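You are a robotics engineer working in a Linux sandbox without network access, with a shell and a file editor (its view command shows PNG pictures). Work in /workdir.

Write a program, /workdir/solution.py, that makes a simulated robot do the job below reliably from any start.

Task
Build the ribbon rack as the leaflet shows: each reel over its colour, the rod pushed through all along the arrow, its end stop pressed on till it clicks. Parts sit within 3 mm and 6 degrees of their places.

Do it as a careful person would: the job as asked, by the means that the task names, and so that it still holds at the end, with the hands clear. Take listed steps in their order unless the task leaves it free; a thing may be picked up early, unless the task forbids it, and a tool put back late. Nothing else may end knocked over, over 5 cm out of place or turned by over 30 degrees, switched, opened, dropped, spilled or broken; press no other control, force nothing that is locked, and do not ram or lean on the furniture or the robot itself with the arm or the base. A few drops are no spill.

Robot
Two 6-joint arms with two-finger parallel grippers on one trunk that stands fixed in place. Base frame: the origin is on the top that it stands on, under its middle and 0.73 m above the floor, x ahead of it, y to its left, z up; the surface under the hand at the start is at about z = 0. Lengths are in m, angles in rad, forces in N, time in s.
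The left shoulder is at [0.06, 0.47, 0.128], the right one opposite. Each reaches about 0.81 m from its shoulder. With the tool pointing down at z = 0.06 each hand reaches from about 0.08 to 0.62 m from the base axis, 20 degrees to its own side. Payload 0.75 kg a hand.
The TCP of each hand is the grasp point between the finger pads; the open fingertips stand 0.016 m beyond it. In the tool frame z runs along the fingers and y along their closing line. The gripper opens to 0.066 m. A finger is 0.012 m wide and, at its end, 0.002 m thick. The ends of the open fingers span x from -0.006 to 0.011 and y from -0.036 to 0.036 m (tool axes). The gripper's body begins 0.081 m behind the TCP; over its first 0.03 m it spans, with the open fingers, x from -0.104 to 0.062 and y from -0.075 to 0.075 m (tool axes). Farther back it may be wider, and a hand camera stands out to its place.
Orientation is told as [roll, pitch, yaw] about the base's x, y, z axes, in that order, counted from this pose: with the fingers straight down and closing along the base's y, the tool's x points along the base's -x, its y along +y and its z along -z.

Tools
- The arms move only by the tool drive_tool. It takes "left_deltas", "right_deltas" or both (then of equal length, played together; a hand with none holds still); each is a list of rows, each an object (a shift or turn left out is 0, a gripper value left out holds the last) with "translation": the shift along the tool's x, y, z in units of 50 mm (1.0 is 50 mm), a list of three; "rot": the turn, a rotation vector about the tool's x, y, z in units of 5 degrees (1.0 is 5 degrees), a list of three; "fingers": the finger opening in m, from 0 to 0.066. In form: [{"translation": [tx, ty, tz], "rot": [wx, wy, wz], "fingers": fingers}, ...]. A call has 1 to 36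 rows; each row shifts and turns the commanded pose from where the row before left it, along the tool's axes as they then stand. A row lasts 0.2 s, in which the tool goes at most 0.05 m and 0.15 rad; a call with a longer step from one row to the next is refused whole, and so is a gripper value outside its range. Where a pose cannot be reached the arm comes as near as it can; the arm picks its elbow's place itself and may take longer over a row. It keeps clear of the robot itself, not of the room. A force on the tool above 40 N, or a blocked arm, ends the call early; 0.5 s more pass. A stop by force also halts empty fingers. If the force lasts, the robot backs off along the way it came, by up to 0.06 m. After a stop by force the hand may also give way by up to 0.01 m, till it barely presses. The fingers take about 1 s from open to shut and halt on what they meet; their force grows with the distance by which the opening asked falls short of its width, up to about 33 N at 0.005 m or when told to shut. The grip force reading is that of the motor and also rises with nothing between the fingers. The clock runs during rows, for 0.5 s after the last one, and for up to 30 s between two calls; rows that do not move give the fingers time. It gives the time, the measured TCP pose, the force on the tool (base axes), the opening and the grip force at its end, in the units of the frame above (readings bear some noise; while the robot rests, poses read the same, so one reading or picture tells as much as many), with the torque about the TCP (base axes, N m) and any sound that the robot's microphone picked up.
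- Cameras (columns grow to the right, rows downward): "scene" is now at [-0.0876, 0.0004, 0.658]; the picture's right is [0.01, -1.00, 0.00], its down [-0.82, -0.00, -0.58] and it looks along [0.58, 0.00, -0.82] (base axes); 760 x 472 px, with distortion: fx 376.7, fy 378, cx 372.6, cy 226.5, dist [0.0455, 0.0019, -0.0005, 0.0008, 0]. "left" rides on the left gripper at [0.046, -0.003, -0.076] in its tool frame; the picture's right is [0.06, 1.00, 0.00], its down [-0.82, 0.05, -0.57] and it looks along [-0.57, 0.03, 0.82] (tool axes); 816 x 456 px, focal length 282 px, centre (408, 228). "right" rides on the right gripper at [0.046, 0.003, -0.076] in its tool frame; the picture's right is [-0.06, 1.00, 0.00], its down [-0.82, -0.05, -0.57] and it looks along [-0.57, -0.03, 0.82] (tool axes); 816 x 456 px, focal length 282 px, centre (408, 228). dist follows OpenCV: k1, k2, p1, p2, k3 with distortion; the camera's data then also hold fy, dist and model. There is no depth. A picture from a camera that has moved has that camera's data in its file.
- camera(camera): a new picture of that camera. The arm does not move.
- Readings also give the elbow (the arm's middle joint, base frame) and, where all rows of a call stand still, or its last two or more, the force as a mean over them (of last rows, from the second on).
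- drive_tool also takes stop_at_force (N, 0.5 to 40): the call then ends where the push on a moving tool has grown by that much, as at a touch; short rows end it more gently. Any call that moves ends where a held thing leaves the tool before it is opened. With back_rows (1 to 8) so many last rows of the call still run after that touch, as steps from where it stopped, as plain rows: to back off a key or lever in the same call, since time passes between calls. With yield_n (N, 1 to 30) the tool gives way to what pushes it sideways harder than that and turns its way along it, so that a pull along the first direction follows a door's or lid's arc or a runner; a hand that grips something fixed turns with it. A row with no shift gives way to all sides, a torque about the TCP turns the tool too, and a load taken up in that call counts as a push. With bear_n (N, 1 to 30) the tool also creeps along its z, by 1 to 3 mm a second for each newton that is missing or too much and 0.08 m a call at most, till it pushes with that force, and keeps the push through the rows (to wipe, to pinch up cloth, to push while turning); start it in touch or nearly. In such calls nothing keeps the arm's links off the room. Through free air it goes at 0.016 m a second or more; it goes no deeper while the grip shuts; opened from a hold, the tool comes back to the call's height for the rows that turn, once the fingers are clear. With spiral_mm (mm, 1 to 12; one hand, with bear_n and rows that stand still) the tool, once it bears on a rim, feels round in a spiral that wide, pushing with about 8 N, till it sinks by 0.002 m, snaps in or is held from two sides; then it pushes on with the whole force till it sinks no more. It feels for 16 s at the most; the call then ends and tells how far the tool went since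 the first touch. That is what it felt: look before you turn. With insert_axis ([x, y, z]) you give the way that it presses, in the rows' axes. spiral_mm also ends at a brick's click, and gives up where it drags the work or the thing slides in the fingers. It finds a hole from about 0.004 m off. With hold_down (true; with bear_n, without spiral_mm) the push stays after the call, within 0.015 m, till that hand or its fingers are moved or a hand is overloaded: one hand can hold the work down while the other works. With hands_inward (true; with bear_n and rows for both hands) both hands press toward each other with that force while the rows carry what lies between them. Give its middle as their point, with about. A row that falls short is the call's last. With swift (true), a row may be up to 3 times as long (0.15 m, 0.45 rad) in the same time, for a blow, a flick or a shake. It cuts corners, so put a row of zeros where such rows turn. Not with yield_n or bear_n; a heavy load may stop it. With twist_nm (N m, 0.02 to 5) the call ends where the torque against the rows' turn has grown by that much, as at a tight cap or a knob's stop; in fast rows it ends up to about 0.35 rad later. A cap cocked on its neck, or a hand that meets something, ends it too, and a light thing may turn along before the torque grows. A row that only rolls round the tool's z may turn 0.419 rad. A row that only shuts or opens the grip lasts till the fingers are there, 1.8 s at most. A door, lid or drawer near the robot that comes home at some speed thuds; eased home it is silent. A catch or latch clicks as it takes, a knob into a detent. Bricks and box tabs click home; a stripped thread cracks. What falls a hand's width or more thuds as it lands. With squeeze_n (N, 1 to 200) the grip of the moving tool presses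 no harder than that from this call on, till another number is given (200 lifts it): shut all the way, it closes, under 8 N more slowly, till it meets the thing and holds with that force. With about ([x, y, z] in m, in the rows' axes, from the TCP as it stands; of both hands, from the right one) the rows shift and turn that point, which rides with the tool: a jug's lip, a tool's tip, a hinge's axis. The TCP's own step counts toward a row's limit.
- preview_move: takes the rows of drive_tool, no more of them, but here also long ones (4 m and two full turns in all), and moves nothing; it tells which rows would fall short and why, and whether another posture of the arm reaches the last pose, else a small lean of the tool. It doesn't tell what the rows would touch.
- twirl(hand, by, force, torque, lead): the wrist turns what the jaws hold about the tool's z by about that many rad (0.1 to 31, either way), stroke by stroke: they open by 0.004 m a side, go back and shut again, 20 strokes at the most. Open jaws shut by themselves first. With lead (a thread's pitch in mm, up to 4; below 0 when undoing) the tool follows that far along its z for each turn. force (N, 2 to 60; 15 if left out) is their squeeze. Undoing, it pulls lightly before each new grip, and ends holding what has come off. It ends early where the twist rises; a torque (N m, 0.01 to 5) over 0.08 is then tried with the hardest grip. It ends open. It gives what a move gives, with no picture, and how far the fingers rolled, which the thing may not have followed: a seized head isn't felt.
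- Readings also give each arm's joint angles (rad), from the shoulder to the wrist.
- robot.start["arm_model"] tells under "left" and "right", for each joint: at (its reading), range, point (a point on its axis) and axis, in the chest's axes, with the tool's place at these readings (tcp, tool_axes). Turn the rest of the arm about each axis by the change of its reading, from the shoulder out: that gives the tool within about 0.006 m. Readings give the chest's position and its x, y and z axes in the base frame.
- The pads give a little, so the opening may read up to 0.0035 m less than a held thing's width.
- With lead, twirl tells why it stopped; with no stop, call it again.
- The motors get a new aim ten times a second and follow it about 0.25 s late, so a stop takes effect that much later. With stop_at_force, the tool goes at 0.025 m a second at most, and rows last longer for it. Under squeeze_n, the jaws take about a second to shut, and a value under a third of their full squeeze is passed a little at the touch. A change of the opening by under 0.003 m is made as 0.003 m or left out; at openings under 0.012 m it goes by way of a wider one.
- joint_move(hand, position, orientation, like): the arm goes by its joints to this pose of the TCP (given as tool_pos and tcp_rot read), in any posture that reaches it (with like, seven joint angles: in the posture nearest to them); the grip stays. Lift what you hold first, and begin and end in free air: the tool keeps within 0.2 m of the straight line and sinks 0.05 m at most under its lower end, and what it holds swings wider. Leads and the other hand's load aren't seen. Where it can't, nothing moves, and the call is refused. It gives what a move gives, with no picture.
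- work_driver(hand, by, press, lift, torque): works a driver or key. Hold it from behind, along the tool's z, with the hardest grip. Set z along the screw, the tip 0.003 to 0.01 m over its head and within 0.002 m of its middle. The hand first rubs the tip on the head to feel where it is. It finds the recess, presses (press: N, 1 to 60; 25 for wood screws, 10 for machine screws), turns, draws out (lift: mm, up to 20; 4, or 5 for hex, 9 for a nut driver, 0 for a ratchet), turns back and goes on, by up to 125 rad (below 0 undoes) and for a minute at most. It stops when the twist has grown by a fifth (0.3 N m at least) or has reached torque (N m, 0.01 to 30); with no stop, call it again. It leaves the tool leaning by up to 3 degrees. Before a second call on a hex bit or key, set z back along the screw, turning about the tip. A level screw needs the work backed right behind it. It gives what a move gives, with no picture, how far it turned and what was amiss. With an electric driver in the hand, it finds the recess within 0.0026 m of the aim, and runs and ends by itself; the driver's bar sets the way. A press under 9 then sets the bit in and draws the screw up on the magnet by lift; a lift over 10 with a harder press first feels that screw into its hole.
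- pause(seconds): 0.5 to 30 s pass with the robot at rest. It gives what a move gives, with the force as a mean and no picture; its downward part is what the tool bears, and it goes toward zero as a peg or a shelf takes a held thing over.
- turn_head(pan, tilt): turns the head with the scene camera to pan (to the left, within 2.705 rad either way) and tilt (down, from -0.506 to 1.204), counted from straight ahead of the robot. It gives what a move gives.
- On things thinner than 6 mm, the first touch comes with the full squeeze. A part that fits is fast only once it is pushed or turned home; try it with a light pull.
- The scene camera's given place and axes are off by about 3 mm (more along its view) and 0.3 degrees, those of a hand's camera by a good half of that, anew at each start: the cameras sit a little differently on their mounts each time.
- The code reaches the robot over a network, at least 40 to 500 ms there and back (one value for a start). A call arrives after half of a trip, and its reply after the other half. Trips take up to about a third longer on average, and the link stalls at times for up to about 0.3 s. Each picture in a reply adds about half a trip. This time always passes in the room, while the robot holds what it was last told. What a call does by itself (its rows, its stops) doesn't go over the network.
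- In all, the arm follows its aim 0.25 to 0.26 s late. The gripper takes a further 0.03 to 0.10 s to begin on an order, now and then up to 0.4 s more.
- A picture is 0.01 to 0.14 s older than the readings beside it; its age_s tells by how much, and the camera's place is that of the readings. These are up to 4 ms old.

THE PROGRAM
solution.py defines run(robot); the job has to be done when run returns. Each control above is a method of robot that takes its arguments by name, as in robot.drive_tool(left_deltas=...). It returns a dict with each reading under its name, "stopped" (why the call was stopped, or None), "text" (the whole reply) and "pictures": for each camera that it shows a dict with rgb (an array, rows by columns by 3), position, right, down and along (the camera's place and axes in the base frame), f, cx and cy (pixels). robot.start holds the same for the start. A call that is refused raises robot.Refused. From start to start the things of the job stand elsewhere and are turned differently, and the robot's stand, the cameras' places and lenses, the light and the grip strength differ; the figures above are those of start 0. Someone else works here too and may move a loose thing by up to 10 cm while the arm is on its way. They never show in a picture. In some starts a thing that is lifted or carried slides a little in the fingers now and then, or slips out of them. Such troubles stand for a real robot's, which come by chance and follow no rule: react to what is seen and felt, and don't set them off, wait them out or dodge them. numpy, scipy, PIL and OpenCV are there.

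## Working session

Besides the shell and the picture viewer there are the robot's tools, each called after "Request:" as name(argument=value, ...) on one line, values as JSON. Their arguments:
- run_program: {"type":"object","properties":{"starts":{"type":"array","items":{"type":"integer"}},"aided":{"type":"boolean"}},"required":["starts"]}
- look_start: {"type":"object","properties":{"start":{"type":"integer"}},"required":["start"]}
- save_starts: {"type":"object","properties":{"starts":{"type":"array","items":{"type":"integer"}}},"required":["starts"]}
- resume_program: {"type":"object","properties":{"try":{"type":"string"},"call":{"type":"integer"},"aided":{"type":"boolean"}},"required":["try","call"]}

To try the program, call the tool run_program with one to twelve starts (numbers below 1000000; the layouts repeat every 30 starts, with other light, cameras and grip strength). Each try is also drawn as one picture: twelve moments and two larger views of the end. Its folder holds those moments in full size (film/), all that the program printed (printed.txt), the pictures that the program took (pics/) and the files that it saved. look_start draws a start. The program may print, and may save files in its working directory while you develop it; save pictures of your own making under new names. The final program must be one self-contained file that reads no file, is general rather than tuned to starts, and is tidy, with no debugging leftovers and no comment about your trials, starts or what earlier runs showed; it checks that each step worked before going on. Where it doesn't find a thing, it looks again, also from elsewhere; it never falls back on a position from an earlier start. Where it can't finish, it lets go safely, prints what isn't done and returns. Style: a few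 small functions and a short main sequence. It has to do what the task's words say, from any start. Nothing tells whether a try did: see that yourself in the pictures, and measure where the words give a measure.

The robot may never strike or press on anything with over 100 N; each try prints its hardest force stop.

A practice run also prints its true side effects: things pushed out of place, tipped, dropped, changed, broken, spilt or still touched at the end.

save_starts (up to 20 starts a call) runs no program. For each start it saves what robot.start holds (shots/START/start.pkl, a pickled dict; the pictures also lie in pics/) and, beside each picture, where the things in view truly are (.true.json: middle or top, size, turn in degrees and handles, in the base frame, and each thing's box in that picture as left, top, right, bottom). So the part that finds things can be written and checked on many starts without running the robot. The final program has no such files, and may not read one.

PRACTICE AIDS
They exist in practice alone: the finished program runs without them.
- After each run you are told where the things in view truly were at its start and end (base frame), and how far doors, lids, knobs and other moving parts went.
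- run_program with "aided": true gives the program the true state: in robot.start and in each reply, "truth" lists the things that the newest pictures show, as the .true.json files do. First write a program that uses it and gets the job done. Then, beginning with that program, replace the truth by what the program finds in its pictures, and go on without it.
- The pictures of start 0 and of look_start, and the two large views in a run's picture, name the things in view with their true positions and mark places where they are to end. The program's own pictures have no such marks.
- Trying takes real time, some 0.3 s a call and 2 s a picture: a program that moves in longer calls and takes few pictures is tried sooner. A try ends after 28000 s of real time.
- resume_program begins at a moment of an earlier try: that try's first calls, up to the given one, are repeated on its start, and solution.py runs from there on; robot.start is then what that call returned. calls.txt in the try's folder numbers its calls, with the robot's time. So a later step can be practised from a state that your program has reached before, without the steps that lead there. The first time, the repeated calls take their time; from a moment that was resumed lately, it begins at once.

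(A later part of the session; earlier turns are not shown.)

View /workdir/runs/003_start12/pics/000_left.png

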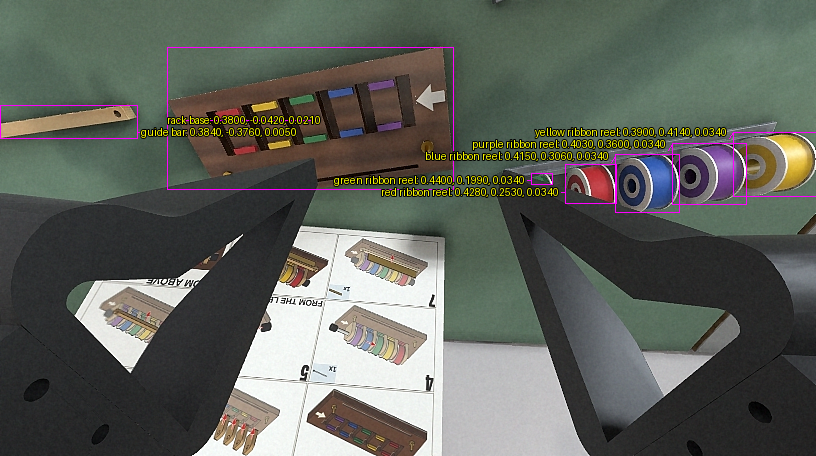

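```bash
cd /workdir; python3 -c "
import json
for s in range(20,30):
    t=json.load(open(f'shots/{s}/pics/000_scene.true.json'))['things']
    c=json.load(open(f'shots/{s}/pics/000_scene.json'))
    out=[]
    nd=0
    for x in t:
        if x['name']=='divider':
            nd+=1
            if nd not in (1,6): continue
        if 'reel' in x['name'] and x['name'].split()[0] in ('red','blue','purple'): continue
        out.append('%s %s %d'%(x['name'][:7],x['centre'][:2],x['yaw']))
    print(s,' | '.join(out))
"
python3 -c "
import pickle, numpy as np, cv2
ims=[pickle.load(open(f'shots/{s}/start.pkl','rb'))['pictures']['scene']['rgb'] for s in range(18,30)]
m=np.vstack([np.hstack(ims[i:i+3]) for i in range(0,12,3)])
cv2.imwrite(f'v/sc5.png',cv2.resize(m[...,::-1],None,fx=0.75,fy=0.75,interpolation=cv2.INTER_AREA))
"
```

```text
20 rack ba [0.389, 0.006] -90 | divider [0.193, 0.392] -92 | divider [0.186, 0.172] -92 | yellow  [0.305, 0.455] 10 | green r [0.345, 0.238] 10 | reel ro [0.154, -0.213] -24 | guide b [0.476, -0.259] 19 | brass i [0.198, 0.023] -126 | black e [0.201, -0.232] 156
21 rack ba [0.342, -0.054] -90 | divider [0.218, 0.364] -70 | divider [0.295, 0.158] -70 | yellow  [0.507, 0.398] -14 | green r [0.453, 0.185] -14 | reel ro [0.238, -0.393] 17 | guide b [0.042, -0.217] -97 | brass i [0.227, -0.09] -98 | black e [0.287, -0.377] -163
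22 rack ba [0.366, -0.049] -89 | divider [0.226, 0.389] -83 | divider [0.252, 0.171] -83 | yellow  [0.481, 0.38] -10 | green r [0.443, 0.164] -10 | reel ro [0.209, -0.354] 23 | guide b [0.573, -0.397] 2 | brass i [0.228, -0.084] -88 | black e [0.255, -0.333] -157
23 rack ba [0.342, 0.007] -94 | divider [0.108, 0.28] -93 | divider [0.097, 0.06] -93 | yellow  [0.288, 0.438] -4 | green r [0.274, 0.218] -4 | reel ro [0.24, -0.341] 6 | guide b [0.385, -0.378] 86 | brass i [0.201, -0.055] -96 | black e [0.291, -0.334] -174
24 rack ba [0.285, -0.033] -94 | divider [0.207, 0.405] -92 | divider [0.2, 0.185] -92 | yellow  [0.288, 0.393] 6 | green r [0.312, 0.175] 6 | reel ro [0.134, -0.246] -1 | guide b [0.351, -0.398] -25 | brass i [0.125, 0.031] -63 | black e [0.185, -0.245] 179
25 rack ba [0.383, -0.038] -105 | divider [0.207, 0.35] -118 | divider [0.104, 0.156] -118 | yellow  [0.325, 0.394] 2 | green r [0.332, 0.174] 2 | reel ro [0.258, -0.401] -1 | guide b [0.458, -0.476] 26 | brass i [0.231, -0.007] -64 | black e [0.309, -0.4] 179
26 rack ba [0.403, -0.052] -96 | divider [0.164, 0.319] -75 | divider [0.222, 0.107] -75 | yellow  [0.412, 0.402] -1 | green r [0.409, 0.182] -1 | reel ro [0.286, -0.36] -8 | guide b [0.484, -0.374] -100 | brass i [0.23, -0.033] -115 | black e [0.337, -0.366] 172
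27 rack ba [0.353, -0.002] -84 | divider [0.199, 0.405] -77 | divider [0.248, 0.191] -77 | yellow  [0.354, 0.445] 13 | green r [0.404, 0.231] 13 | reel ro [0.277, -0.337] 12 | guide b [0.464, -0.398] 99 | brass i [0.227, -0.036] -88 | black e [0.327, -0.325] -168
28 rack ba [0.373, -0.035] -83 | divider [0.226, 0.395] -97 | divider [0.197, 0.177] -97 | yellow  [0.368, 0.42] -4 | green r [0.352, 0.2] -4 | reel ro [0.29, -0.386] 2 | guide b [0.518, -0.424] 109 | brass i [0.245, -0.104] -70 | black e [0.341, -0.383] -178
29 rack ba [0.359, -0.062] -88 | divider [0.099, 0.328] -73 | divider [0.163, 0.118] -73 | yellow  [0.424, 0.402] -20 | green r [0.348, 0.195] -20 | reel ro [0.182, -0.381] 0 | guide b [0.415, -0.377] 95 | brass i [0.219, -0.04] -82 | black e [0.233, -0.38] 180
```

View /workdir/v/sc5.png

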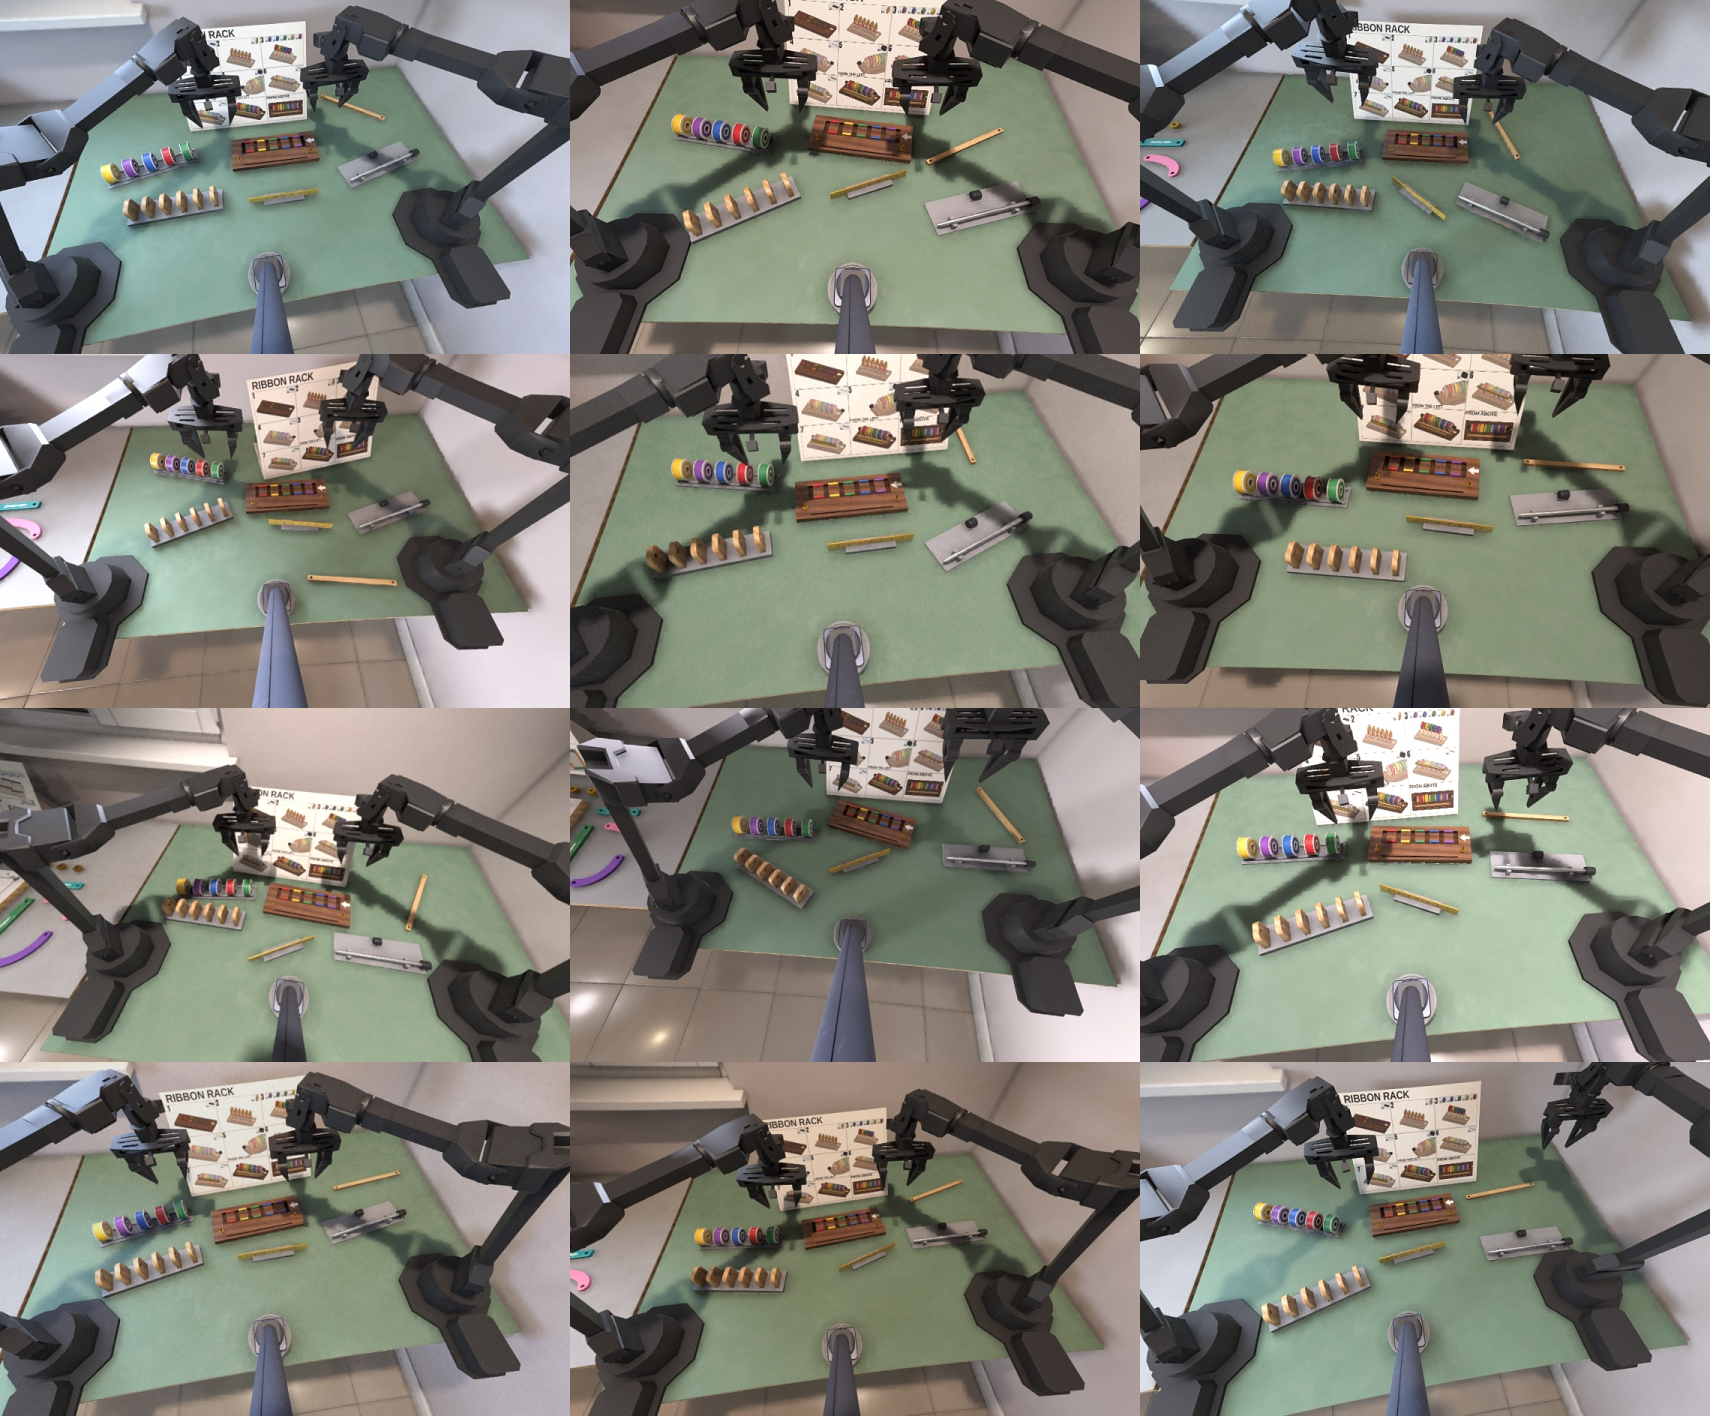

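```bash
cd /workdir; cat > solution.py <<'EOF'
import numpy as np, os, sys, time, pickle
from scipy.spatial.transform import Rotation as Rot
R0 = np.diag([-1., 1, -1])
def pose(r, h):
    return np.array(r[h+'_tool_pos']), Rot.from_euler('xyz', r[h+'_tcp_rot']).as_matrix() @ R0
def ori(roll=0, pitch=0, yaw=0):
    return Rot.from_euler('xyz', [roll, pitch, yaw], degrees=True).as_matrix() @ R0
def rows(p, R, q, S, step=0.04, turn=0.13):
    w = Rot.from_matrix(R.T @ S).as_rotvec()
    n = int(max(1, np.ceil(np.linalg.norm(q-p)/step), np.ceil(np.linalg.norm(w)/turn)))
    out = []
    for i in range(n):
        Ri = R @ Rot.from_rotvec(w*i/n).as_matrix()
        out.append({'translation': (Ri.T @ (q-p)/n/0.05).tolist(), 'rot': (w/n/np.radians(5)).tolist()})
    return out
def run(robot):
    print(os.getcwd(), os.listdir('.'), os.path.exists('/workdir/shots'), sys.path)
    print([a for a in dir(robot) if not a.startswith('_')])
    r = robot.start
    print(r.keys())
    print(r.get('truth'))
    cmd = {h: pose(r, h) for h in ('left', 'right')}
    def go(h, q, S):
        nonlocal r
        t=time.time()
        r = robot.drive_tool(**{h+'_deltas': rows(*cmd[h], np.array(q), S)})
        cmd[h] = (np.array(q), S)
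        p, R = pose(r, h)
        print(h, q, 'err', np.round((p-q)*1000, 1), np.round(Rot.from_matrix(R@S.T).as_rotvec(degrees=True), 2), r['stopped'], list(r.get('pictures', {})), round(time.time()-t,2), r['time'])
    go('right', [0.25, -0.35, 0.25], ori())
    print(r['text']); print(r.keys())
    go('left', [0.40, 0.10, 0.22], ori(0, -45, 0))
    go('left', [0.50, 0.10, 0.20], ori(0, -45, 0))
    r = robot.camera(camera='left')
    print(r['text']); print(r.keys())
    go('left', [0.36, 0.0, 0.10], ori(0, 0, -14))
    go('left', [0.36, 0.0, 0.10], ori(0, 30, -14))
    go('left', [0.3, 0.35, 0.25], ori(0, 0, 0))
    r = robot.camera(camera='scene')
EOF
```

```text
(no output)
```

Request:
run_program(starts=[0], aided=true)

```text
start 0: the program ran to its end; ended at 13 s after 8 calls; force stops 0; side effects: none; picture: runs/004_start0/film.png
truly, at the start (base frame, m): rack base middle [0.359, 0.001, 0.021], turned -104.0 degrees; divider middle [0.182, 0.39, 0.037], turned -90.0 degrees; divider middle [0.182, 0.346, 0.037], turned -90.0 degrees; divider middle [0.181, 0.302, 0.037], turned -90.0 degrees; divider middle [0.181, 0.258, 0.037], turned -90.0 degrees; divider middle [0.181, 0.214, 0.037], turned -90.0 degrees; divider middle [0.181, 0.17, 0.037], turned -90.0 degrees; red ribbon reel middle [0.353, 0.271, 0.034], turned 15.0 degrees; yellow ribbon reel middle [0.311, 0.431, 0.034], turned 15.0 degrees; green ribbon reel middle [0.367, 0.218, 0.034], turned 15.0 degrees; blue ribbon reel middle [0.339, 0.325, 0.034], turned 15.0 degrees; purple ribbon reel middle [0.325, 0.378, 0.034], turned 15.0 degrees; reel rod middle [0.197, -0.338, 0.025], turned 15.0 degrees; guide bar middle [0.445, -0.364, 0.005], turned 76.0 degrees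; brass inch scale middle [0.208, 0.037, 0.019], turned -114.0 degrees; black end stop middle [0.246, -0.323, 0.016], turned -165.0 degrees
truly, at the end (base frame, m): rack base middle [0.359, 0.001, 0.021], turned -104.0 degrees; divider middle [0.182, 0.39, 0.037], turned -90.0 degrees; divider middle [0.182, 0.346, 0.037], turned -90.0 degrees; divider middle [0.181, 0.302, 0.037], turned -90.0 degrees; divider middle [0.181, 0.258, 0.037], turned -90.0 degrees; divider middle [0.181, 0.214, 0.037], turned -90.0 degrees; divider middle [0.181, 0.17, 0.037], turned -90.0 degrees; red ribbon reel middle [0.353, 0.271, 0.034], turned 15.0 degrees; yellow ribbon reel middle [0.311, 0.431, 0.034], turned 15.0 degrees; green ribbon reel middle [0.367, 0.218, 0.034], turned 15.0 degrees; blue ribbon reel middle [0.339, 0.325, 0.034], turned 15.0 degrees; purple ribbon reel middle [0.325, 0.378, 0.034], turned 15.0 degrees; reel rod middle [0.197, -0.338, 0.025], turned 15.0 degrees; guide bar middle [0.445, -0.364, 0.005], turned 76.0 degrees; brass inch scale middle [0.208, 0.037, 0.019], turned -114.0 degrees; black end stop middle [0.246, -0.323, 0.016], turned -165.0 degrees
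 'size': [0.058, 0.058, 0.024], 'yaw': 15.0, 'tilt': 90, 'foot_top_z': [0.005, 0.063]}, {'name': 'reel rod', 'centre': [0.197, -0.338, 0.025], 'size': [0.022, 0.022, 0.251], 'yaw': 15.0, 'tilt': 90, 'foot_top_z': [0.012, 0.038]}, {'name': 'guide bar', 'centre': [0.445, -0.364, 0.005], 'size': [0.25, 0.014, 0.01], 'yaw': 76.0, 'tilt': 0, 'foot_top_z': [0.0, 0.01]}, {'name': 'brass inch scale', 'centre': [0.208, 0.037, 0.019], 'size': [0.203, 0.003, 0.03], 'yaw': -114.0, 'tilt': 0, 'foot_top_z': [0.004, 0.034]}, {'name': 'black end stop', 'centre': [0.246, -0.323, 0.016], 'size': [0.022, 0.022, 0.022], 'yaw': -165.0, 'tilt': 90, 'foot_top_z': [0.004, 0.028]}]
right [0.25, -0.35, 0.25] err [ 1.   0.7 -1.7] [ 0.52 -0.29 -0.11] None [] 0.81 1.9
time: 1.9
left_tool_pos: [0.3338, 0.1108, 0.2151]
left_tcp_rot: [0.014, 0.012, -0.005]
left_contact_force: [0.0, -0.9, -1.0]
left_torque: [-0.01, -0.13, 0.03]
left_gripper_width: 0.066
left_finger_force: 0.2
left_joint angles: [0.918, 0.34, 0.0, 1.152, 0.002, 1.669, 0.913]
left_elbow: [0.1551, 0.3461, 0.391]
right_tool_pos: [0.251, -0.3493, 0.2483]
right_tcp_rot: [0.009, -0.005, -0.002]
right_contact_force: [4.5, 3.2, 2.7]
right_torque: [0.06, -0.25, 0.01]
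right_gripper_width: 0.066
right_finger_force: 0.1
right_joint angles: [0.559, -0.442, 0.0, 1.934, 0.005, 1.641, 0.56]
right_elbow: [-0.003, -0.5101, 0.4251]
right joints allow a turn about the tool's z of: [2.443, -3.491]
chest position: [-0.0001, 0.0001, 0.128]
chest axes: [[1.0, 0.0, 0.0], [0.0, 1.0, 0.0], [0.0, 0.0, 1.0]]
head pan, tilt: [0.005, 0.955]
dict_keys(['stopped', 'text', 'time', 'left_tool_pos', 'left_tcp_rot', 'left_contact_force', 'left_torque', 'left_gripper_width', 'left_finger_force', 'left_joint angles', 'left_elbow', 'right_tool_pos', 'right_tcp_rot', 'right_contact_force', 'right_torque', 'right_gripper_width', 'right_finger_force', 'right_joint angles', 'right_elbow', "right joints allow a turn about the tool's z of", 'chest position', 'chest axes', 'head pan, tilt', 'truth', 'pictures'])
left [0.4, 0.1, 0.22] err [ 0.4 -1.1 -8.2] [0.57 0.88 0.16] None [] 0.95 4.1
left [0.5, 0.1, 0.2] err [-3.5  4.3  4.5] [0.16 0.48 0.16] None [] 0.57 5.4
taken
dict_keys(['stopped', 'text', 'taken', 'truth', 'pictures'])
left [0.36, 0.0, 0.1] err [2.6 2.8 2. ] [ 0.18 -0.46  0.02] None [] 0.99 8.1
left [0.36, 0.0, 0.1] err [1.8 1.3 1.9] [ -4.99 -20.7   -0.04] None [] 0.53 9.2
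left [0.3, 0.35, 0.25] err [-44.4   9.2 -61.1] [ -5.79 -20.44   0.11] None [] 1.35 12.5
```

```bash
cd /workdir; ls -R runs/004_start0 | head -50; head -c 1500 runs/004_start0/printed.txt; cat runs/004_start0/calls.txt | cut -c1-300
```

```text
runs/004_start0:
calls.txt
film
film.png
pics
printed.txt
solution.py

runs/004_start0/film:
00_0s.png
01_0s.png
02_5s.png
03_5s.png
04_5s.png
05_13s.png
06_13s.png
07_13s.png
08_13s.png
09_13s.png
10_13s.png
11_13s.png

runs/004_start0/pics:
000_left.json
000_left.png
000_right.json
000_right.png
000_scene.json
000_scene.png
005_left.json
005_left.png
010_scene.json
010_scene.png
['Refused', 'start']
dict_keys(['stopped', 'text', 'time', 'left_tool_pos', 'left_tcp_rot', 'left_contact_force', 'left_torque', 'left_gripper_width', 'left_finger_force', 'left_joint angles', 'left_elbow', 'right_tool_pos', 'right_tcp_rot', 'right_contact_force', 'right_torque', 'right_gripper_width', 'right_finger_force', 'right_joint angles', 'right_elbow', 'chest position', 'chest axes', 'head pan, tilt', 'truth', 'pictures', 'arm_model'])
[{'name': 'rack base', 'centre': [0.359, 0.001, 0.021], 'size': [0.28, 0.116, 0.042], 'yaw': -104.0, 'tilt': 0, 'foot_top_z': [0.0, 0.042]}, {'name': 'divider', 'centre': [0.182, 0.39, 0.037], 'size': [0.012, 0.046, 0.061], 'yaw': -90.0, 'tilt': 0, 'foot_top_z': [0.006, 0.067]}, {'name': 'divider', 'centre': [0.182, 0.346, 0.037], 'size': [0.012, 0.046, 0.061], 'yaw': -90.0, 'tilt': 0, 'foot_top_z': [0.006, 0.067]}, {'name': 'divider', 'centre': [0.181, 0.302, 0.037], 'size': [0.012, 0.046, 0.061], 'yaw': -90.0, 'tilt': 0, 'foot_top_z': [0.006, 0.067]}, {'name': 'divider', 'cen1 1.9 s drive_tool
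2 4.1 s drive_tool
3 5.4 s drive_tool
4 5.7 s camera
5 8.1 s drive_tool
6 9.2 s drive_tool
7 12.5 s drive_tool
8 12.8 s camera
```

View /workdir/runs/004_start0/film.png

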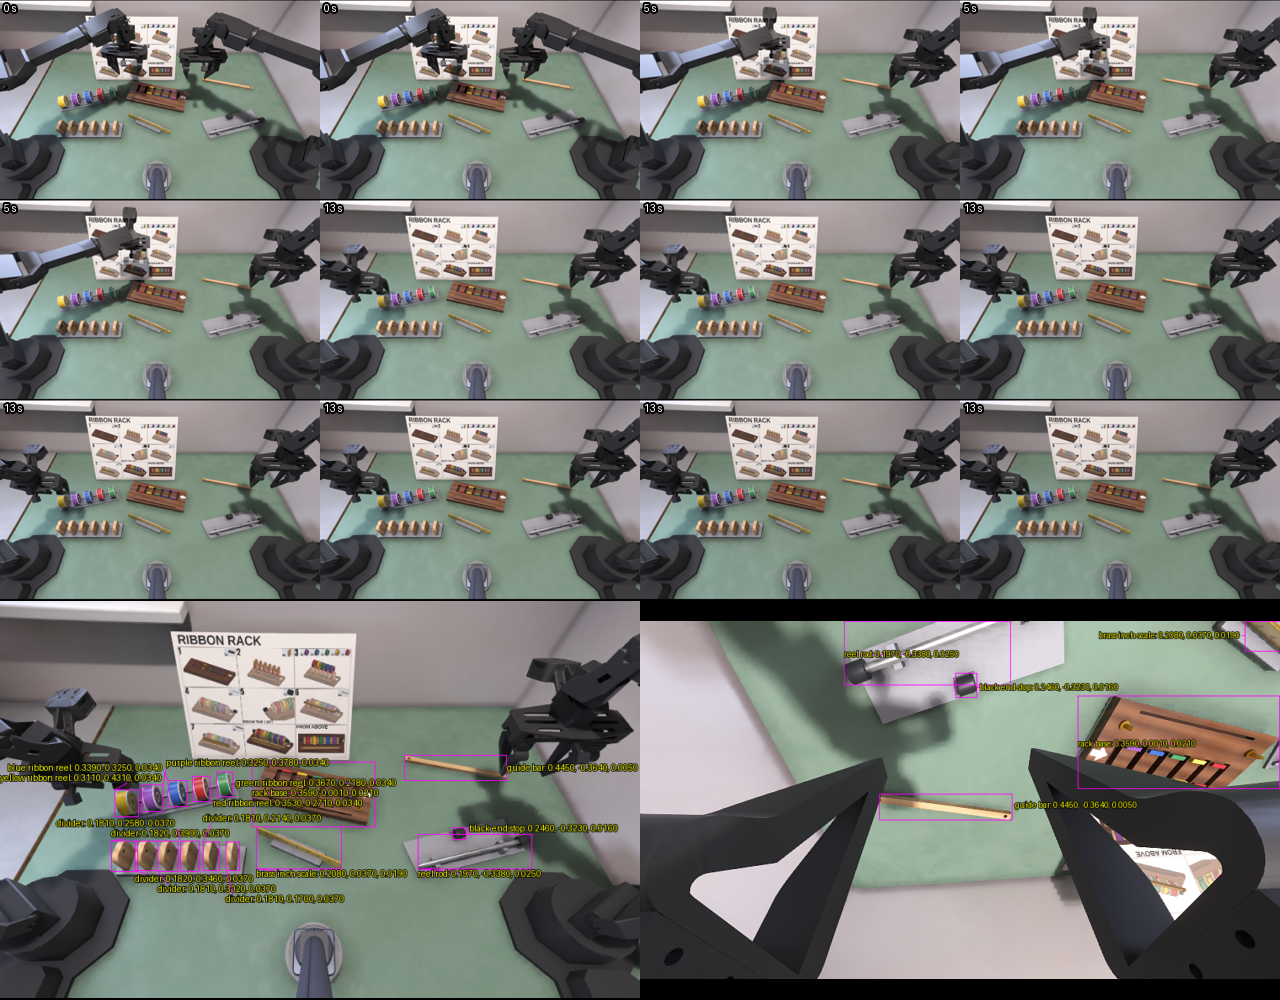

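```bash
cd /workdir; python3 -c "
import cv2
a=cv2.imread('runs/004_start0/pics/005_left.png')
a=cv2.rotate(a,cv2.ROTATE_180)
cv2.imwrite('v/a.png',cv2.resize(a,None,fx=2,fy=2,interpolation=cv2.INTER_CUBIC))
a=cv2.imread('runs/004_start0/pics/010_scene.png')
cv2.imwrite('v/b.png',cv2.resize(a[30:200,190:440],None,fx=6,fy=6,interpolation=cv2.INTER_CUBIC))
"
```

```text
(no output)
```

View /workdir/v/a.png

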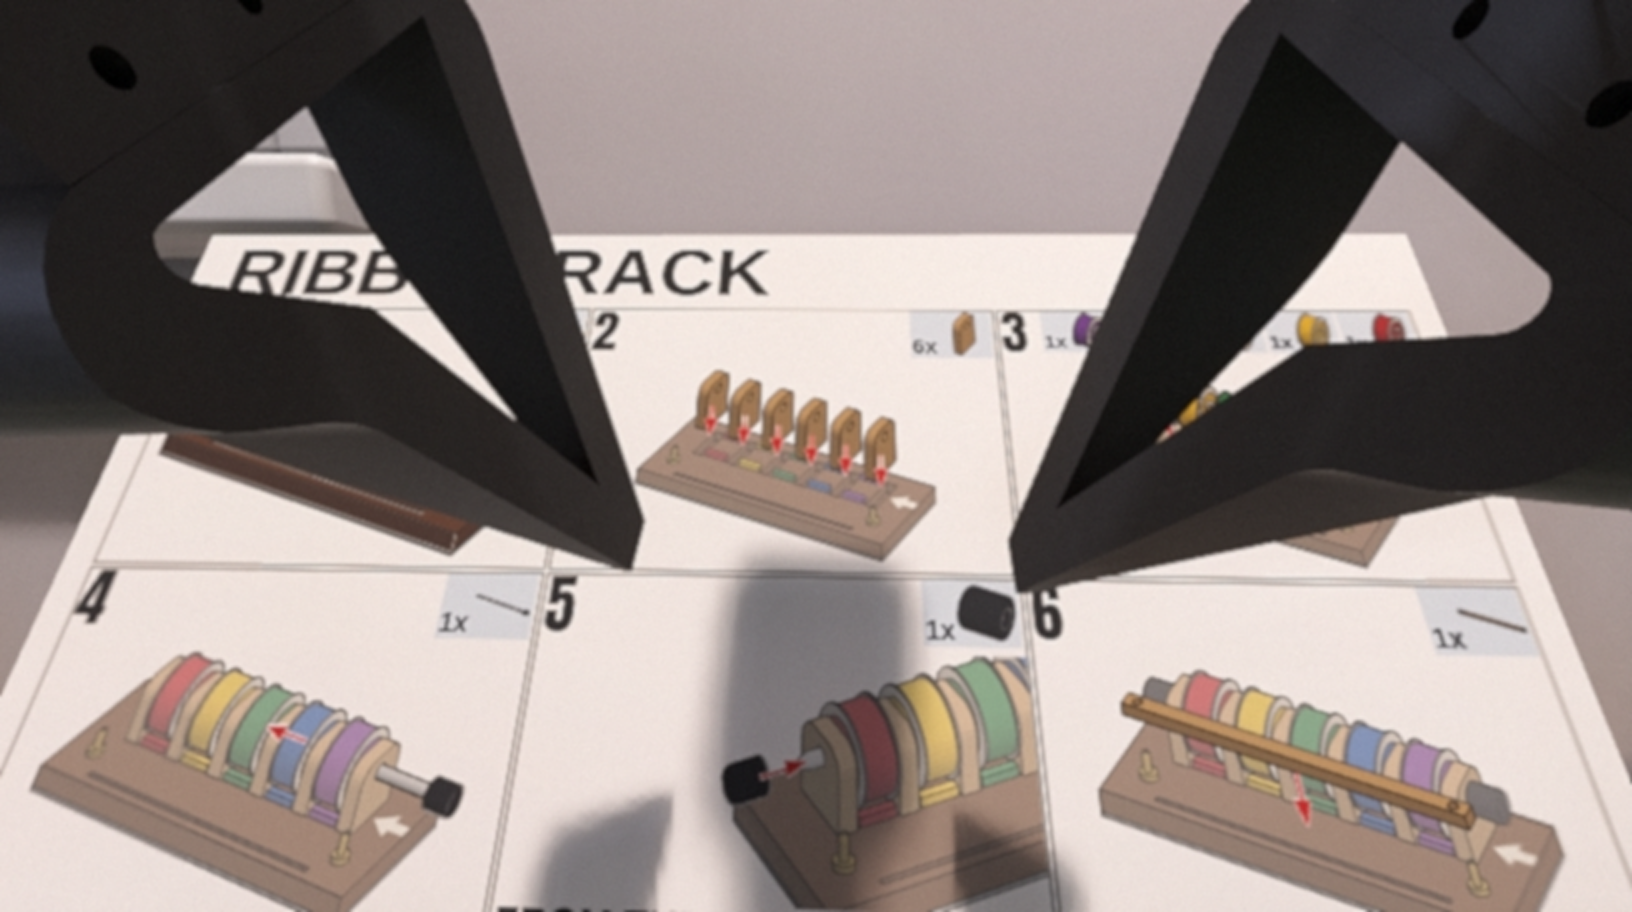

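View /workdir/v/b.png

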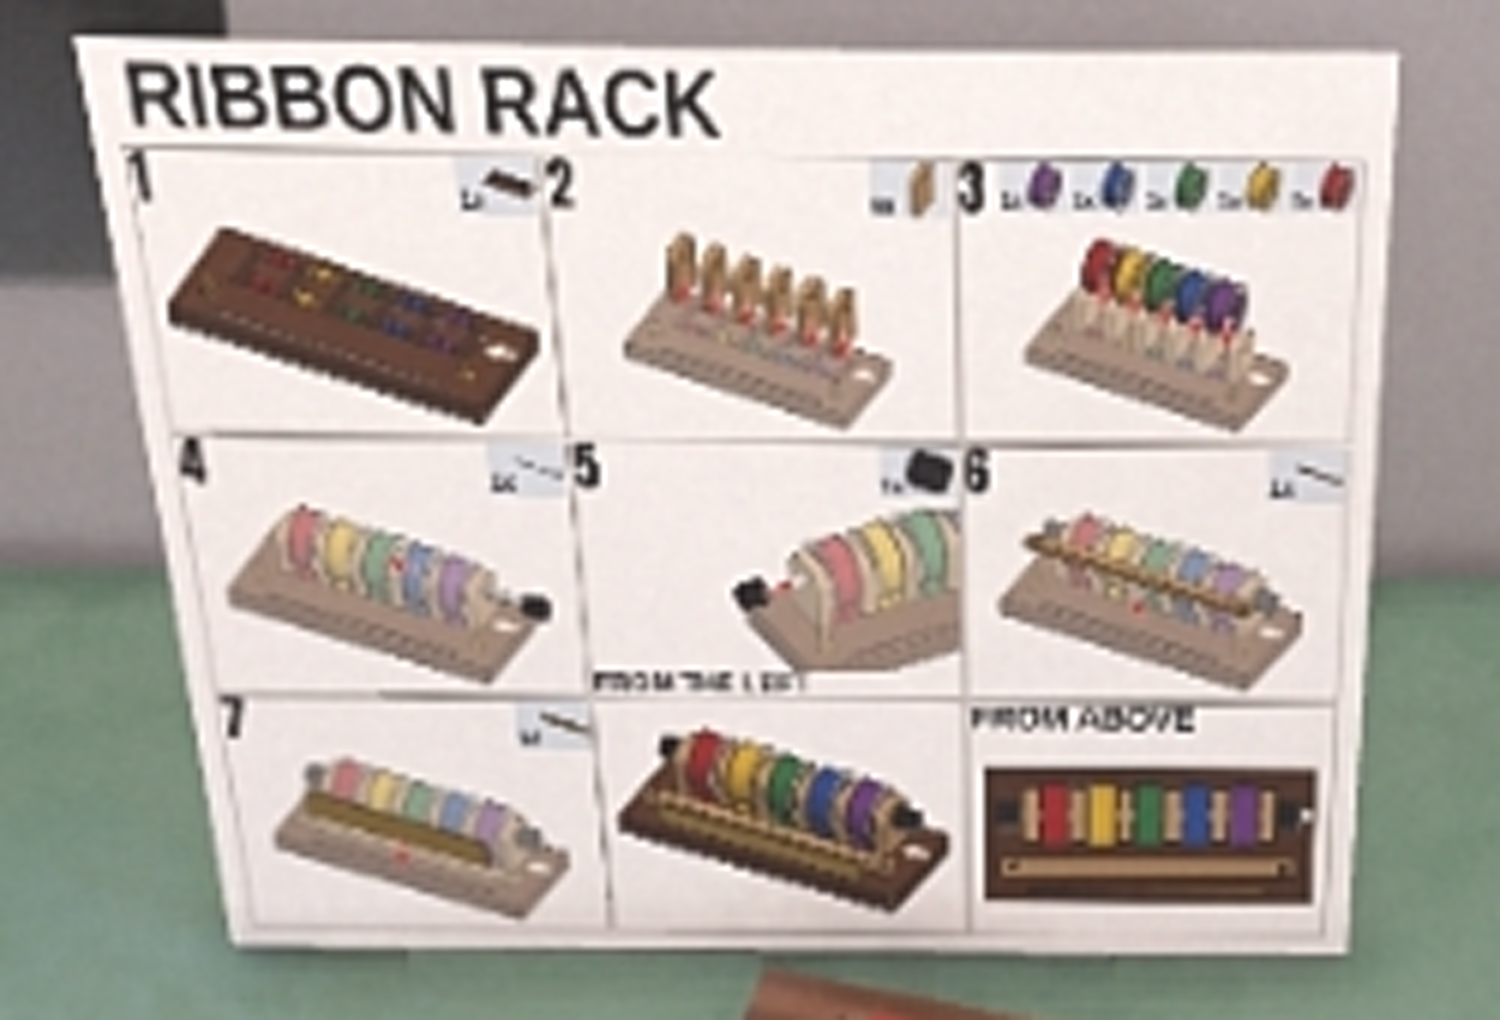

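```bash
cd /workdir; cat > xlib.py <<'EOF'
import numpy as np, os, sys, time, pickle
from scipy.spatial.transform import Rotation as Rot
np.set_printoptions(precision=4, suppress=True, linewidth=160)
R0 = np.diag([-1., 1, -1])
def pose(r, h):
    return np.array(r[h+'_tool_pos']), Rot.from_euler('xyz', r[h+'_tcp_rot']).as_matrix() @ R0
def ori(roll=0, pitch=0, yaw=0):
    return Rot.from_euler('xyz', [roll, pitch, yaw], degrees=True).as_matrix() @ R0
def rows(p, R, q, S, step=0.04, turn=0.13):
    w = Rot.from_matrix(R.T @ S).as_rotvec()
    n = int(max(1, np.ceil(np.linalg.norm(q-p)/step), np.ceil(np.linalg.norm(w)/turn)))
    out = []
    for i in range(n):
        Ri = R @ Rot.from_rotvec(w*i/n).as_matrix()
        out.append({'translation': (Ri.T @ (q-p)/n/0.05).tolist(), 'rot': (w/n/np.radians(5)).tolist()})
    return out
class X:
    def __init__(s, robot):
        s.robot = robot; s.r = robot.start; s.n = 0
        s.cmd = {h: pose(s.r, h) for h in ('left', 'right')}
    def go(s, h, q, S=None, fingers=None, step=0.04, quiet=False, **kw):
        q = np.array(q, float)
        if S is None: S = s.cmd[h][1]
        rs = rows(*s.cmd[h], q, S, step)
        if fingers is not None: rs[0]['fingers'] = fingers
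        s.r = r = s.robot.drive_tool(**{h+'_deltas': rs}, **kw)
        s.cmd[h] = (q, S)
        p, R = pose(r, h)
        extra = [l for l in r['text'].split('\n') if not l.startswith(('left_', 'right_', 'chest', 'head', 'time', 'left joints', 'right joints'))]
        if not quiet: print(h, q, 'err', np.round((p-q)*1000, 1), np.round(Rot.from_matrix(R@S.T).as_rotvec(degrees=True), 2), 'F', r[h+'_contact_force'], 'w', r[h+'_gripper_width'], r['stopped'], r['time'], extra)
    def grip(s, h, w, **kw):
        s.r = r = s.robot.drive_tool(**{h+'_deltas': [{'fingers': w}]}, **kw)
        print('grip', h, w, r[h+'_gripper_width'], r[h+'_finger_force'], r['time'])
    def snap(s, cam, name=None):
        c = s.robot.camera(camera=cam)
        pickle.dump({'pic': c['pictures'][cam], 'truth': c.get('truth'), 'r': {k: v for k, v in s.r.items() if k not in ('pictures',)}, 'cam': cam}, open('%s.pkl' % (name or 's%03d' % s.n), 'wb'))
        s.n += 1
        return c['pictures'][cam]
EOF
cat > solution.py <<'EOF'
import sys; sys.path.insert(0,'/workdir')
from xlib import *
def run(robot):
    x = X(robot)
    T = {}
    for t in robot.start['truth']: T.setdefault(t['name'], []).append(t)
    c = lambda n, i=0: np.array(T[n][i]['centre'])
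    x.go('right', [0.25, -0.35, 0.25], ori())
    print(robot.preview_move(left_deltas=[{'translation':[0,0,1]}])['text'])
    print(robot.preview_move(left_deltas=[{'translation':[0,0,1], 'rot':[0,12,0]}])['text'])
    b = c('rack base'); yaw = T['rack base'][0]['yaw']+90
    Rz = Rot.from_euler('z', yaw, degrees=True).as_matrix()
    for d, pit, z in (([0.05,0,0], 0, 0.11), ([0.05,0,0], 0, 0.05), ([0.05,0.09,0], 0, 0.05), ([0.05,-0.09,0], 0, 0.05), ([-0.03,-0.09,0], -20, 0.06), ([-0.03,0.09,0], -20, 0.06)):
        q = b + Rz @ d; q[2] = z
        x.go('left', q, ori(0, pit, yaw)); x.snap('left')
    x.go('left', [0.3, 0.15, 0.15], ori())
    d = c('divider', 5)
    x.go('left', d + [0, 0, 0.09], ori()); x.snap('left')
    x.go('left', d + [0, -0.07, 0.06], ori(0, 0, 70)); x.snap('left')
    x.go('left', d + [0, -0.06, 0.04], ori(0, -30, 80)); x.snap('left')
    x.go('left', d + [0, -0.06, 0.14], ori(0, -30, 80))
    d = c('green ribbon reel')
    x.go('left', d + [0, -0.06, 0.14], ori(0, -30, 80))
    x.go('left', d + [0, -0.06, 0.04], ori(0, -30, 80)); x.snap('left')
    x.go('left', d + [0, 0, 0.14], ori(0, 0, 0))
    x.go('left', d + [0, 0, 0.07], ori(0, 0, 0)); x.snap('left')
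    d = c('brass inch scale')
    x.go('left', d + [-0.02, 0, 0.12], ori(0, 0, 0))
    x.go('left', d + [-0.02, 0, 0.06], ori(0, -10, 0)); x.snap('left')
    x.go('left', [0.3, 0.35, 0.25], ori(0, 0, 0))
    d = c('black end stop')
    x.go('right', d + [0, 0, 0.07], ori(0, 0, 0)); x.snap('right')
    x.go('right', d + [0, 0.03, 0.05], ori(0, -20, -80)); x.snap('right')
    x.go('right', d + [0, -0.03, 0.07], ori(0, 0, 0))
    x.go('right', d + [0, -0.03, 0.05], ori(0, -10, 80)); x.snap('right')
    x.go('right', d + [-0.04, 0.08, 0.07], ori(0, 0, 0)); x.snap('right')
    d = c('guide bar')
    x.go('right', d + [0.03, 0.08, 0.05], ori(0, 0, 0)); x.snap('right')
    x.go('right', [0.3, -0.35, 0.25], ori(0, 0, 0))
    x.snap('scene')
EOF
```

```text
(no output)
```

Request:
run_program(starts=[13], aided=true)

```text
start 13: the program ran to its end; ended at 53 s after 46 calls; force stops 0; side effects: none; picture: runs/005_start13/film.png
truly, at the start (base frame, m): rack base middle [0.36, -0.012, 0.021], turned -80.0 degrees; divider middle [0.177, 0.392, 0.037], turned -66.0 degrees; divider middle [0.195, 0.352, 0.037], turned -66.0 degrees; divider middle [0.213, 0.312, 0.037], turned -66.0 degrees; divider middle [0.23, 0.271, 0.037], turned -66.0 degrees; divider middle [0.248, 0.231, 0.037], turned -66.0 degrees; divider middle [0.266, 0.191, 0.037], turned -66.0 degrees; red ribbon reel middle [0.374, 0.31, 0.034], turned -17.0 degrees; yellow ribbon reel middle [0.424, 0.467, 0.034], turned -17.0 degrees; green ribbon reel middle [0.358, 0.257, 0.034], turned -17.0 degrees; blue ribbon reel middle [0.391, 0.362, 0.034], turned -17.0 degrees; purple ribbon reel middle [0.407, 0.415, 0.034], turned -17.0 degrees; reel rod middle [0.21, -0.338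, 0.025], turned -9.0 degrees; guide bar middle [0.494, -0.4, 0.005], turned 158.0 degrees; brass inch scale middle [0.215, 0.028, 0.019], turned -102.0 degrees; black end stop middle [0.261, -0.345, 0.016], turned 171.0 degrees
truly, at the end (base frame, m): rack base middle [0.36, -0.012, 0.021], turned -80.0 degrees; divider middle [0.177, 0.392, 0.037], turned -66.0 degrees; divider middle [0.195, 0.352, 0.037], turned -66.0 degrees; divider middle [0.213, 0.312, 0.037], turned -66.0 degrees; divider middle [0.23, 0.271, 0.037], turned -66.0 degrees; divider middle [0.248, 0.231, 0.037], turned -66.0 degrees; divider middle [0.263, 0.198, 0.037], turned -66.0 degrees; red ribbon reel middle [0.374, 0.31, 0.034], turned -17.0 degrees; yellow ribbon reel middle [0.424, 0.467, 0.034], turned -17.0 degrees; green ribbon reel middle [0.358, 0.257, 0.034], turned 164.0 degrees; blue ribbon reel middle [0.391, 0.362, 0.034], turned -17.0 degrees; purple ribbon reel middle [0.407, 0.415, 0.034], turned -17.0 degrees; reel rod middle [0.21, -0.338, 0.025], turned -9.0 degrees; guide bar middle [0.494, -0.4, 0.005], turned 158.0 degrees; brass inch scale middle [0.215, 0.028, 0.019], turned -102.0 degrees; black end stop middle [0.261, -0.345, 0.016], turned 171.0 degrees
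24] F [0.5, -0.2, 0.1] w 0.0659 None 8.5 ['left hand out of reach, approached as far as the arm can: row 4 (row 4: the arm is stretched; short by 0.034 m and 0.0 rad)']
left [ 0.3461 -0.1058  0.06  ] err [-25.4  81.6  -0.3] [ 0.79  0.54 -1.61] F [2.6, -5.4, -1.8] w 0.0659 None 10.1 []
left [0.3148 0.0714 0.06  ] err [-17.9  82.4   8.1] [ 0.46  0.2  -0.71] F [4.4, -8.8, -2.0] w 0.0659 None 11.9 []
left [0.3  0.15 0.15] err [-17.5  84.4   3.7] [ 0.52  0.23 -0.86] F [-0.1, -1.6, -4.1] w 0.0659 None 13.4 []
left [0.266 0.191 0.127] err [-16.8  84.8   8.8] [ 0.    0.   -1.15] F [4.3, -5.3, 2.4] w 0.0659 None 14.5 []
left [0.266 0.121 0.097] err [-19.   87.9  10.8] [-0.15 -0.07 -1.19] F [-4.0, 4.9, -0.1] w 0.0659 None 17.3 []
left [0.266 0.131 0.077] err [-17.4  85.8  11.6] [-0.81 -0.1  -0.96] F [-3.0, 6.2, -1.4] w 0.0659 None 19.1 []
left [0.266 0.131 0.177] err [-17.7  84.9   4.3] [ 0.23  0.16 -1.1 ] F [-0.2, -0.2, -4.1] w 0.0659 None 20.4 []
left [0.358 0.197 0.174] err [-20.2  84.   10.2] [-0.09  0.62 -0.76] F [-1.6, 0.7, -1.5] w 0.0659 None 21.6 []
left [0.358 0.197 0.074] err [-15.9  80.4  14.8] [-0.89 -0.19 -1.02] F [0.9, -1.5, 3.6] w 0.0659 None 22.9 []
left [0.358 0.257 0.174] err [-16.3  84.2   4.7] [-0.28  0.69 -0.97] F [-1.1, -0.7, -4.3] w 0.0659 None 26.1 []
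left [0.358 0.257 0.104] err [-16.   84.6  14.1] [-0.8  -0.34 -0.8 ] F [1.5, -0.1, 3.4] w 0.0659 None 27.1 []
left [0.195 0.028 0.139] err [-20.   89.5  12.5] [-0.17 -0.28 -1.15] F [-1.6, 6.8, -2.1] w 0.0659 None 29.5 []
left [0.195 0.028 0.079] err [-18.9  85.3  16.6] [-0.56 -0.08 -0.9 ] F [-0.7, -1.3, 2.8] w 0.0659 None 30.5 []
left [0.3  0.35 0.25] err [-19.1  84.6   6.6] [-0.57 -0.11 -0.69] F [-4.3, 1.0, -5.8] w 0.0659 None 33.3 []
right [ 0.261 -0.345  0.086] err [1.7 1.2 5. ] [ 0.8  -0.4  -0.28] F [1.6, 0.1, 3.5] w 0.0659 None 34.9 []
right [ 0.261 -0.315  0.066] err [-1.9 -1.4  0.6] [ 0.42 -0.04  0.23] F [-4.6, -6.0, -2.6] w 0.0659 None 38.1 []
right [ 0.261 -0.375  0.086] err [ 2.   2.  -0.7] [ 0.69 -0.57 -0.17] F [6.8, 4.1, -1.4] w 0.0659 None 41.3 []
right [ 0.261 -0.375  0.066] err [1.4 1.2 2.5] [ 0.89 -0.73 -0.  ] F [-0.2, -1.2, 3.7] w 0.0659 None 44.3 []
right [ 0.221 -0.265  0.086] err [-1.2 -2.8 -0.6] [ 0.17 -0.23  0.11] F [-3.2, -5.1, -3.8] w 0.0659 None 47.5 []
right [ 0.524 -0.32   0.055] err [-3.3 -0.5  0. ] [ 0.4   0.17 -0.29] F [-11.4, -3.6, -0.9] w 0.0659 None 49.9 []
right [ 0.3  -0.35  0.25] err [ 3.   0.6 -3.6] [ 0.57 -0.17  0.  ] F [7.2, 3.5, 4.0] w 0.0659 None 52.3 []
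```

```bash
cd /workdir; head -c 2500 runs/005_start13/printed.txt; ls runs/005_start13 runs/005_start13/pics | head -70
```

```text
right [ 0.25 -0.35  0.25] err [2.1 1.  0.4] [ 0.57 -0.17 -0.23] F [5.8, 3.3, 4.3] w 0.0659 None 1.8 []
every row is in reach
left hand would fall short: row 1 (row 1: joint 5 at its end (1 is at the shoulder); short by 0.006 m and 0.157 rad; no clear posture reaches the last pose from here; it does with the tool turned by [-0.14, 0.0, 0.227] rad about the base axes)
left [ 0.4092 -0.0033  0.11  ] err [-6.6 10.7 16.5] [-0.78 -0.54 -1.18] F [0.3, 0.9, 2.2] w 0.0659 None 3.9 ['left hand out of reach, approached as far as the arm can: row 5 (row 5: the arm is stretched; short by 0.019 m and 0.017 rad)']
left [ 0.4092 -0.0033  0.05  ] err [-10.   15.6  -5.7] [ 1.64  1.32 -1.14] F [7.1, -8.5, -3.0] w 0.0659 None 5.4 []
left [0.3936 0.0853 0.05  ] err [-7.1 13.8  3.2] [ 0.81  0.72 -1.01] F [9.7, -9.9, -1.1] w 0.0659 None 6.8 []
left [ 0.4249 -0.092   0.05  ] err [-20.8  84.6   4.7] [ 0.82  0.66 -1.24] F [0.5, -0.2, 0.1] w 0.0659 None 8.5 ['left hand out of reach, approached as far as the arm can: row 4 (row 4: the arm is stretched; short by 0.034 m and 0.0 rad)']
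left [ 0.3461 -0.1058  0.06  ] err [-25.4  81.6  -0.3] [ 0.79  0.54 -1.61] F [2.6, -5.4, -1.8] w 0.0659 None 10.1 []
left [0.3148 0.0714 0.06  ] err [-17.9  82.4   8.1] [ 0.46  0.2  -0.71] F [4.4, -8.8, -2.0] w 0.0659 None 11.9 []
left [0.3  0.15 0.15] err [-17.5  84.4   3.7] [ 0.52  0.23 -0.86] F [-0.1, -1.6, -4.1] w 0.0659 None 13.4 []
left [0.266 0.191 0.127] err [-16.8  84.8   8.8] [ 0.    0.   -1.15] F [4.3, -5.3, 2.4] w 0.0659 None 14.5 []
left [0.266 0.121 0.097] err [-19.   87.9  10.8] [-0.15 -0.07 -1.19] F [-4.0, 4.9, -0.1] w 0.0659 None 17.3 []
left [0.266 0.131 0.077] err [-17.4  85.8  11.6] [-0.81 -0.1  -0.96] F [-3.0, 6.2, -1.4] w 0.0659 None 19.1 []
left [0.266 0.131 0.177] err [-17.7  84.9   4.3] [ 0.23  0.16 -1.1 ] F [-0.2, -0.2, -4.1] w 0.0659 None 20.4 []
left [0.358 0.197 0.174] err [-20.2  84.   10.2] [-0.09  0.62 -0.76] F [-1.6, 0.7, -1.5] w 0.0659 None 21.6 []
left [0.358 0.197 0.074] err [-15.9  80.4  14.8] [-0.89 -0.19 -1.02] F [0.9, -1.5, 3.6] w 0.0659 None 22.9 []
left [0.358 0.257 0.174] err [-16.3  84.2   4.7] [-0.28  0.69 -0.97] F [-1.1, -0.7, -4.3] w 0.0659 None 26.1 []
left [0.358 0.257 0.104] err [-16.   84.6  14.1] [-0.8  -0.34 -0.8 ] F [1.5, -0.1, 3.4] w 0.0659 None 27.1 []
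left [0.195 0.028 0.139] err [-20.   89.5  12.5] [-0.17 -0.28 -1.15] F [-1.6, 6.8, -2.1] w 0.0659 None 29.5 []
left [0.195 0.028 0.079] err [-18.9  85.3  16.6] [-0.56 -0.08 -0.9 ] F [-0.7, -1.3, 2.8] runs/005_start13:
calls.txt
film
film.png
pics
printed.txt
s000.pkl
s001.pkl
s002.pkl
s003.pkl
s004.pkl
s005.pkl
s006.pkl
s007.pkl
s008.pkl
s009.pkl
s010.pkl
s011.pkl
s012.pkl
s013.pkl
s014.pkl
s015.pkl
s016.pkl
s017.pkl
solution.py

runs/005_start13/pics:
000_left.json
000_left.png
000_right.json
000_right.png
000_scene.json
000_scene.png
005_left.json
005_left.png
008_left.json
008_left.png
010_left.json
010_left.png
012_left.json
012_left.png
014_left.json
014_left.png
017_left.json
017_left.png
020_left.json
020_left.png
023_left.json
023_left.png
025_left.json
025_left.png
030_left.json
030_left.png
033_left.json
033_left.png
037_left.json
037_left.png
041_right.json
041_right.png
043_right.json
043_right.png
047_right.json
047_right.png
050_right.json
050_right.png
052_right.json
052_right.png
054_scene.json
054_scene.png
```

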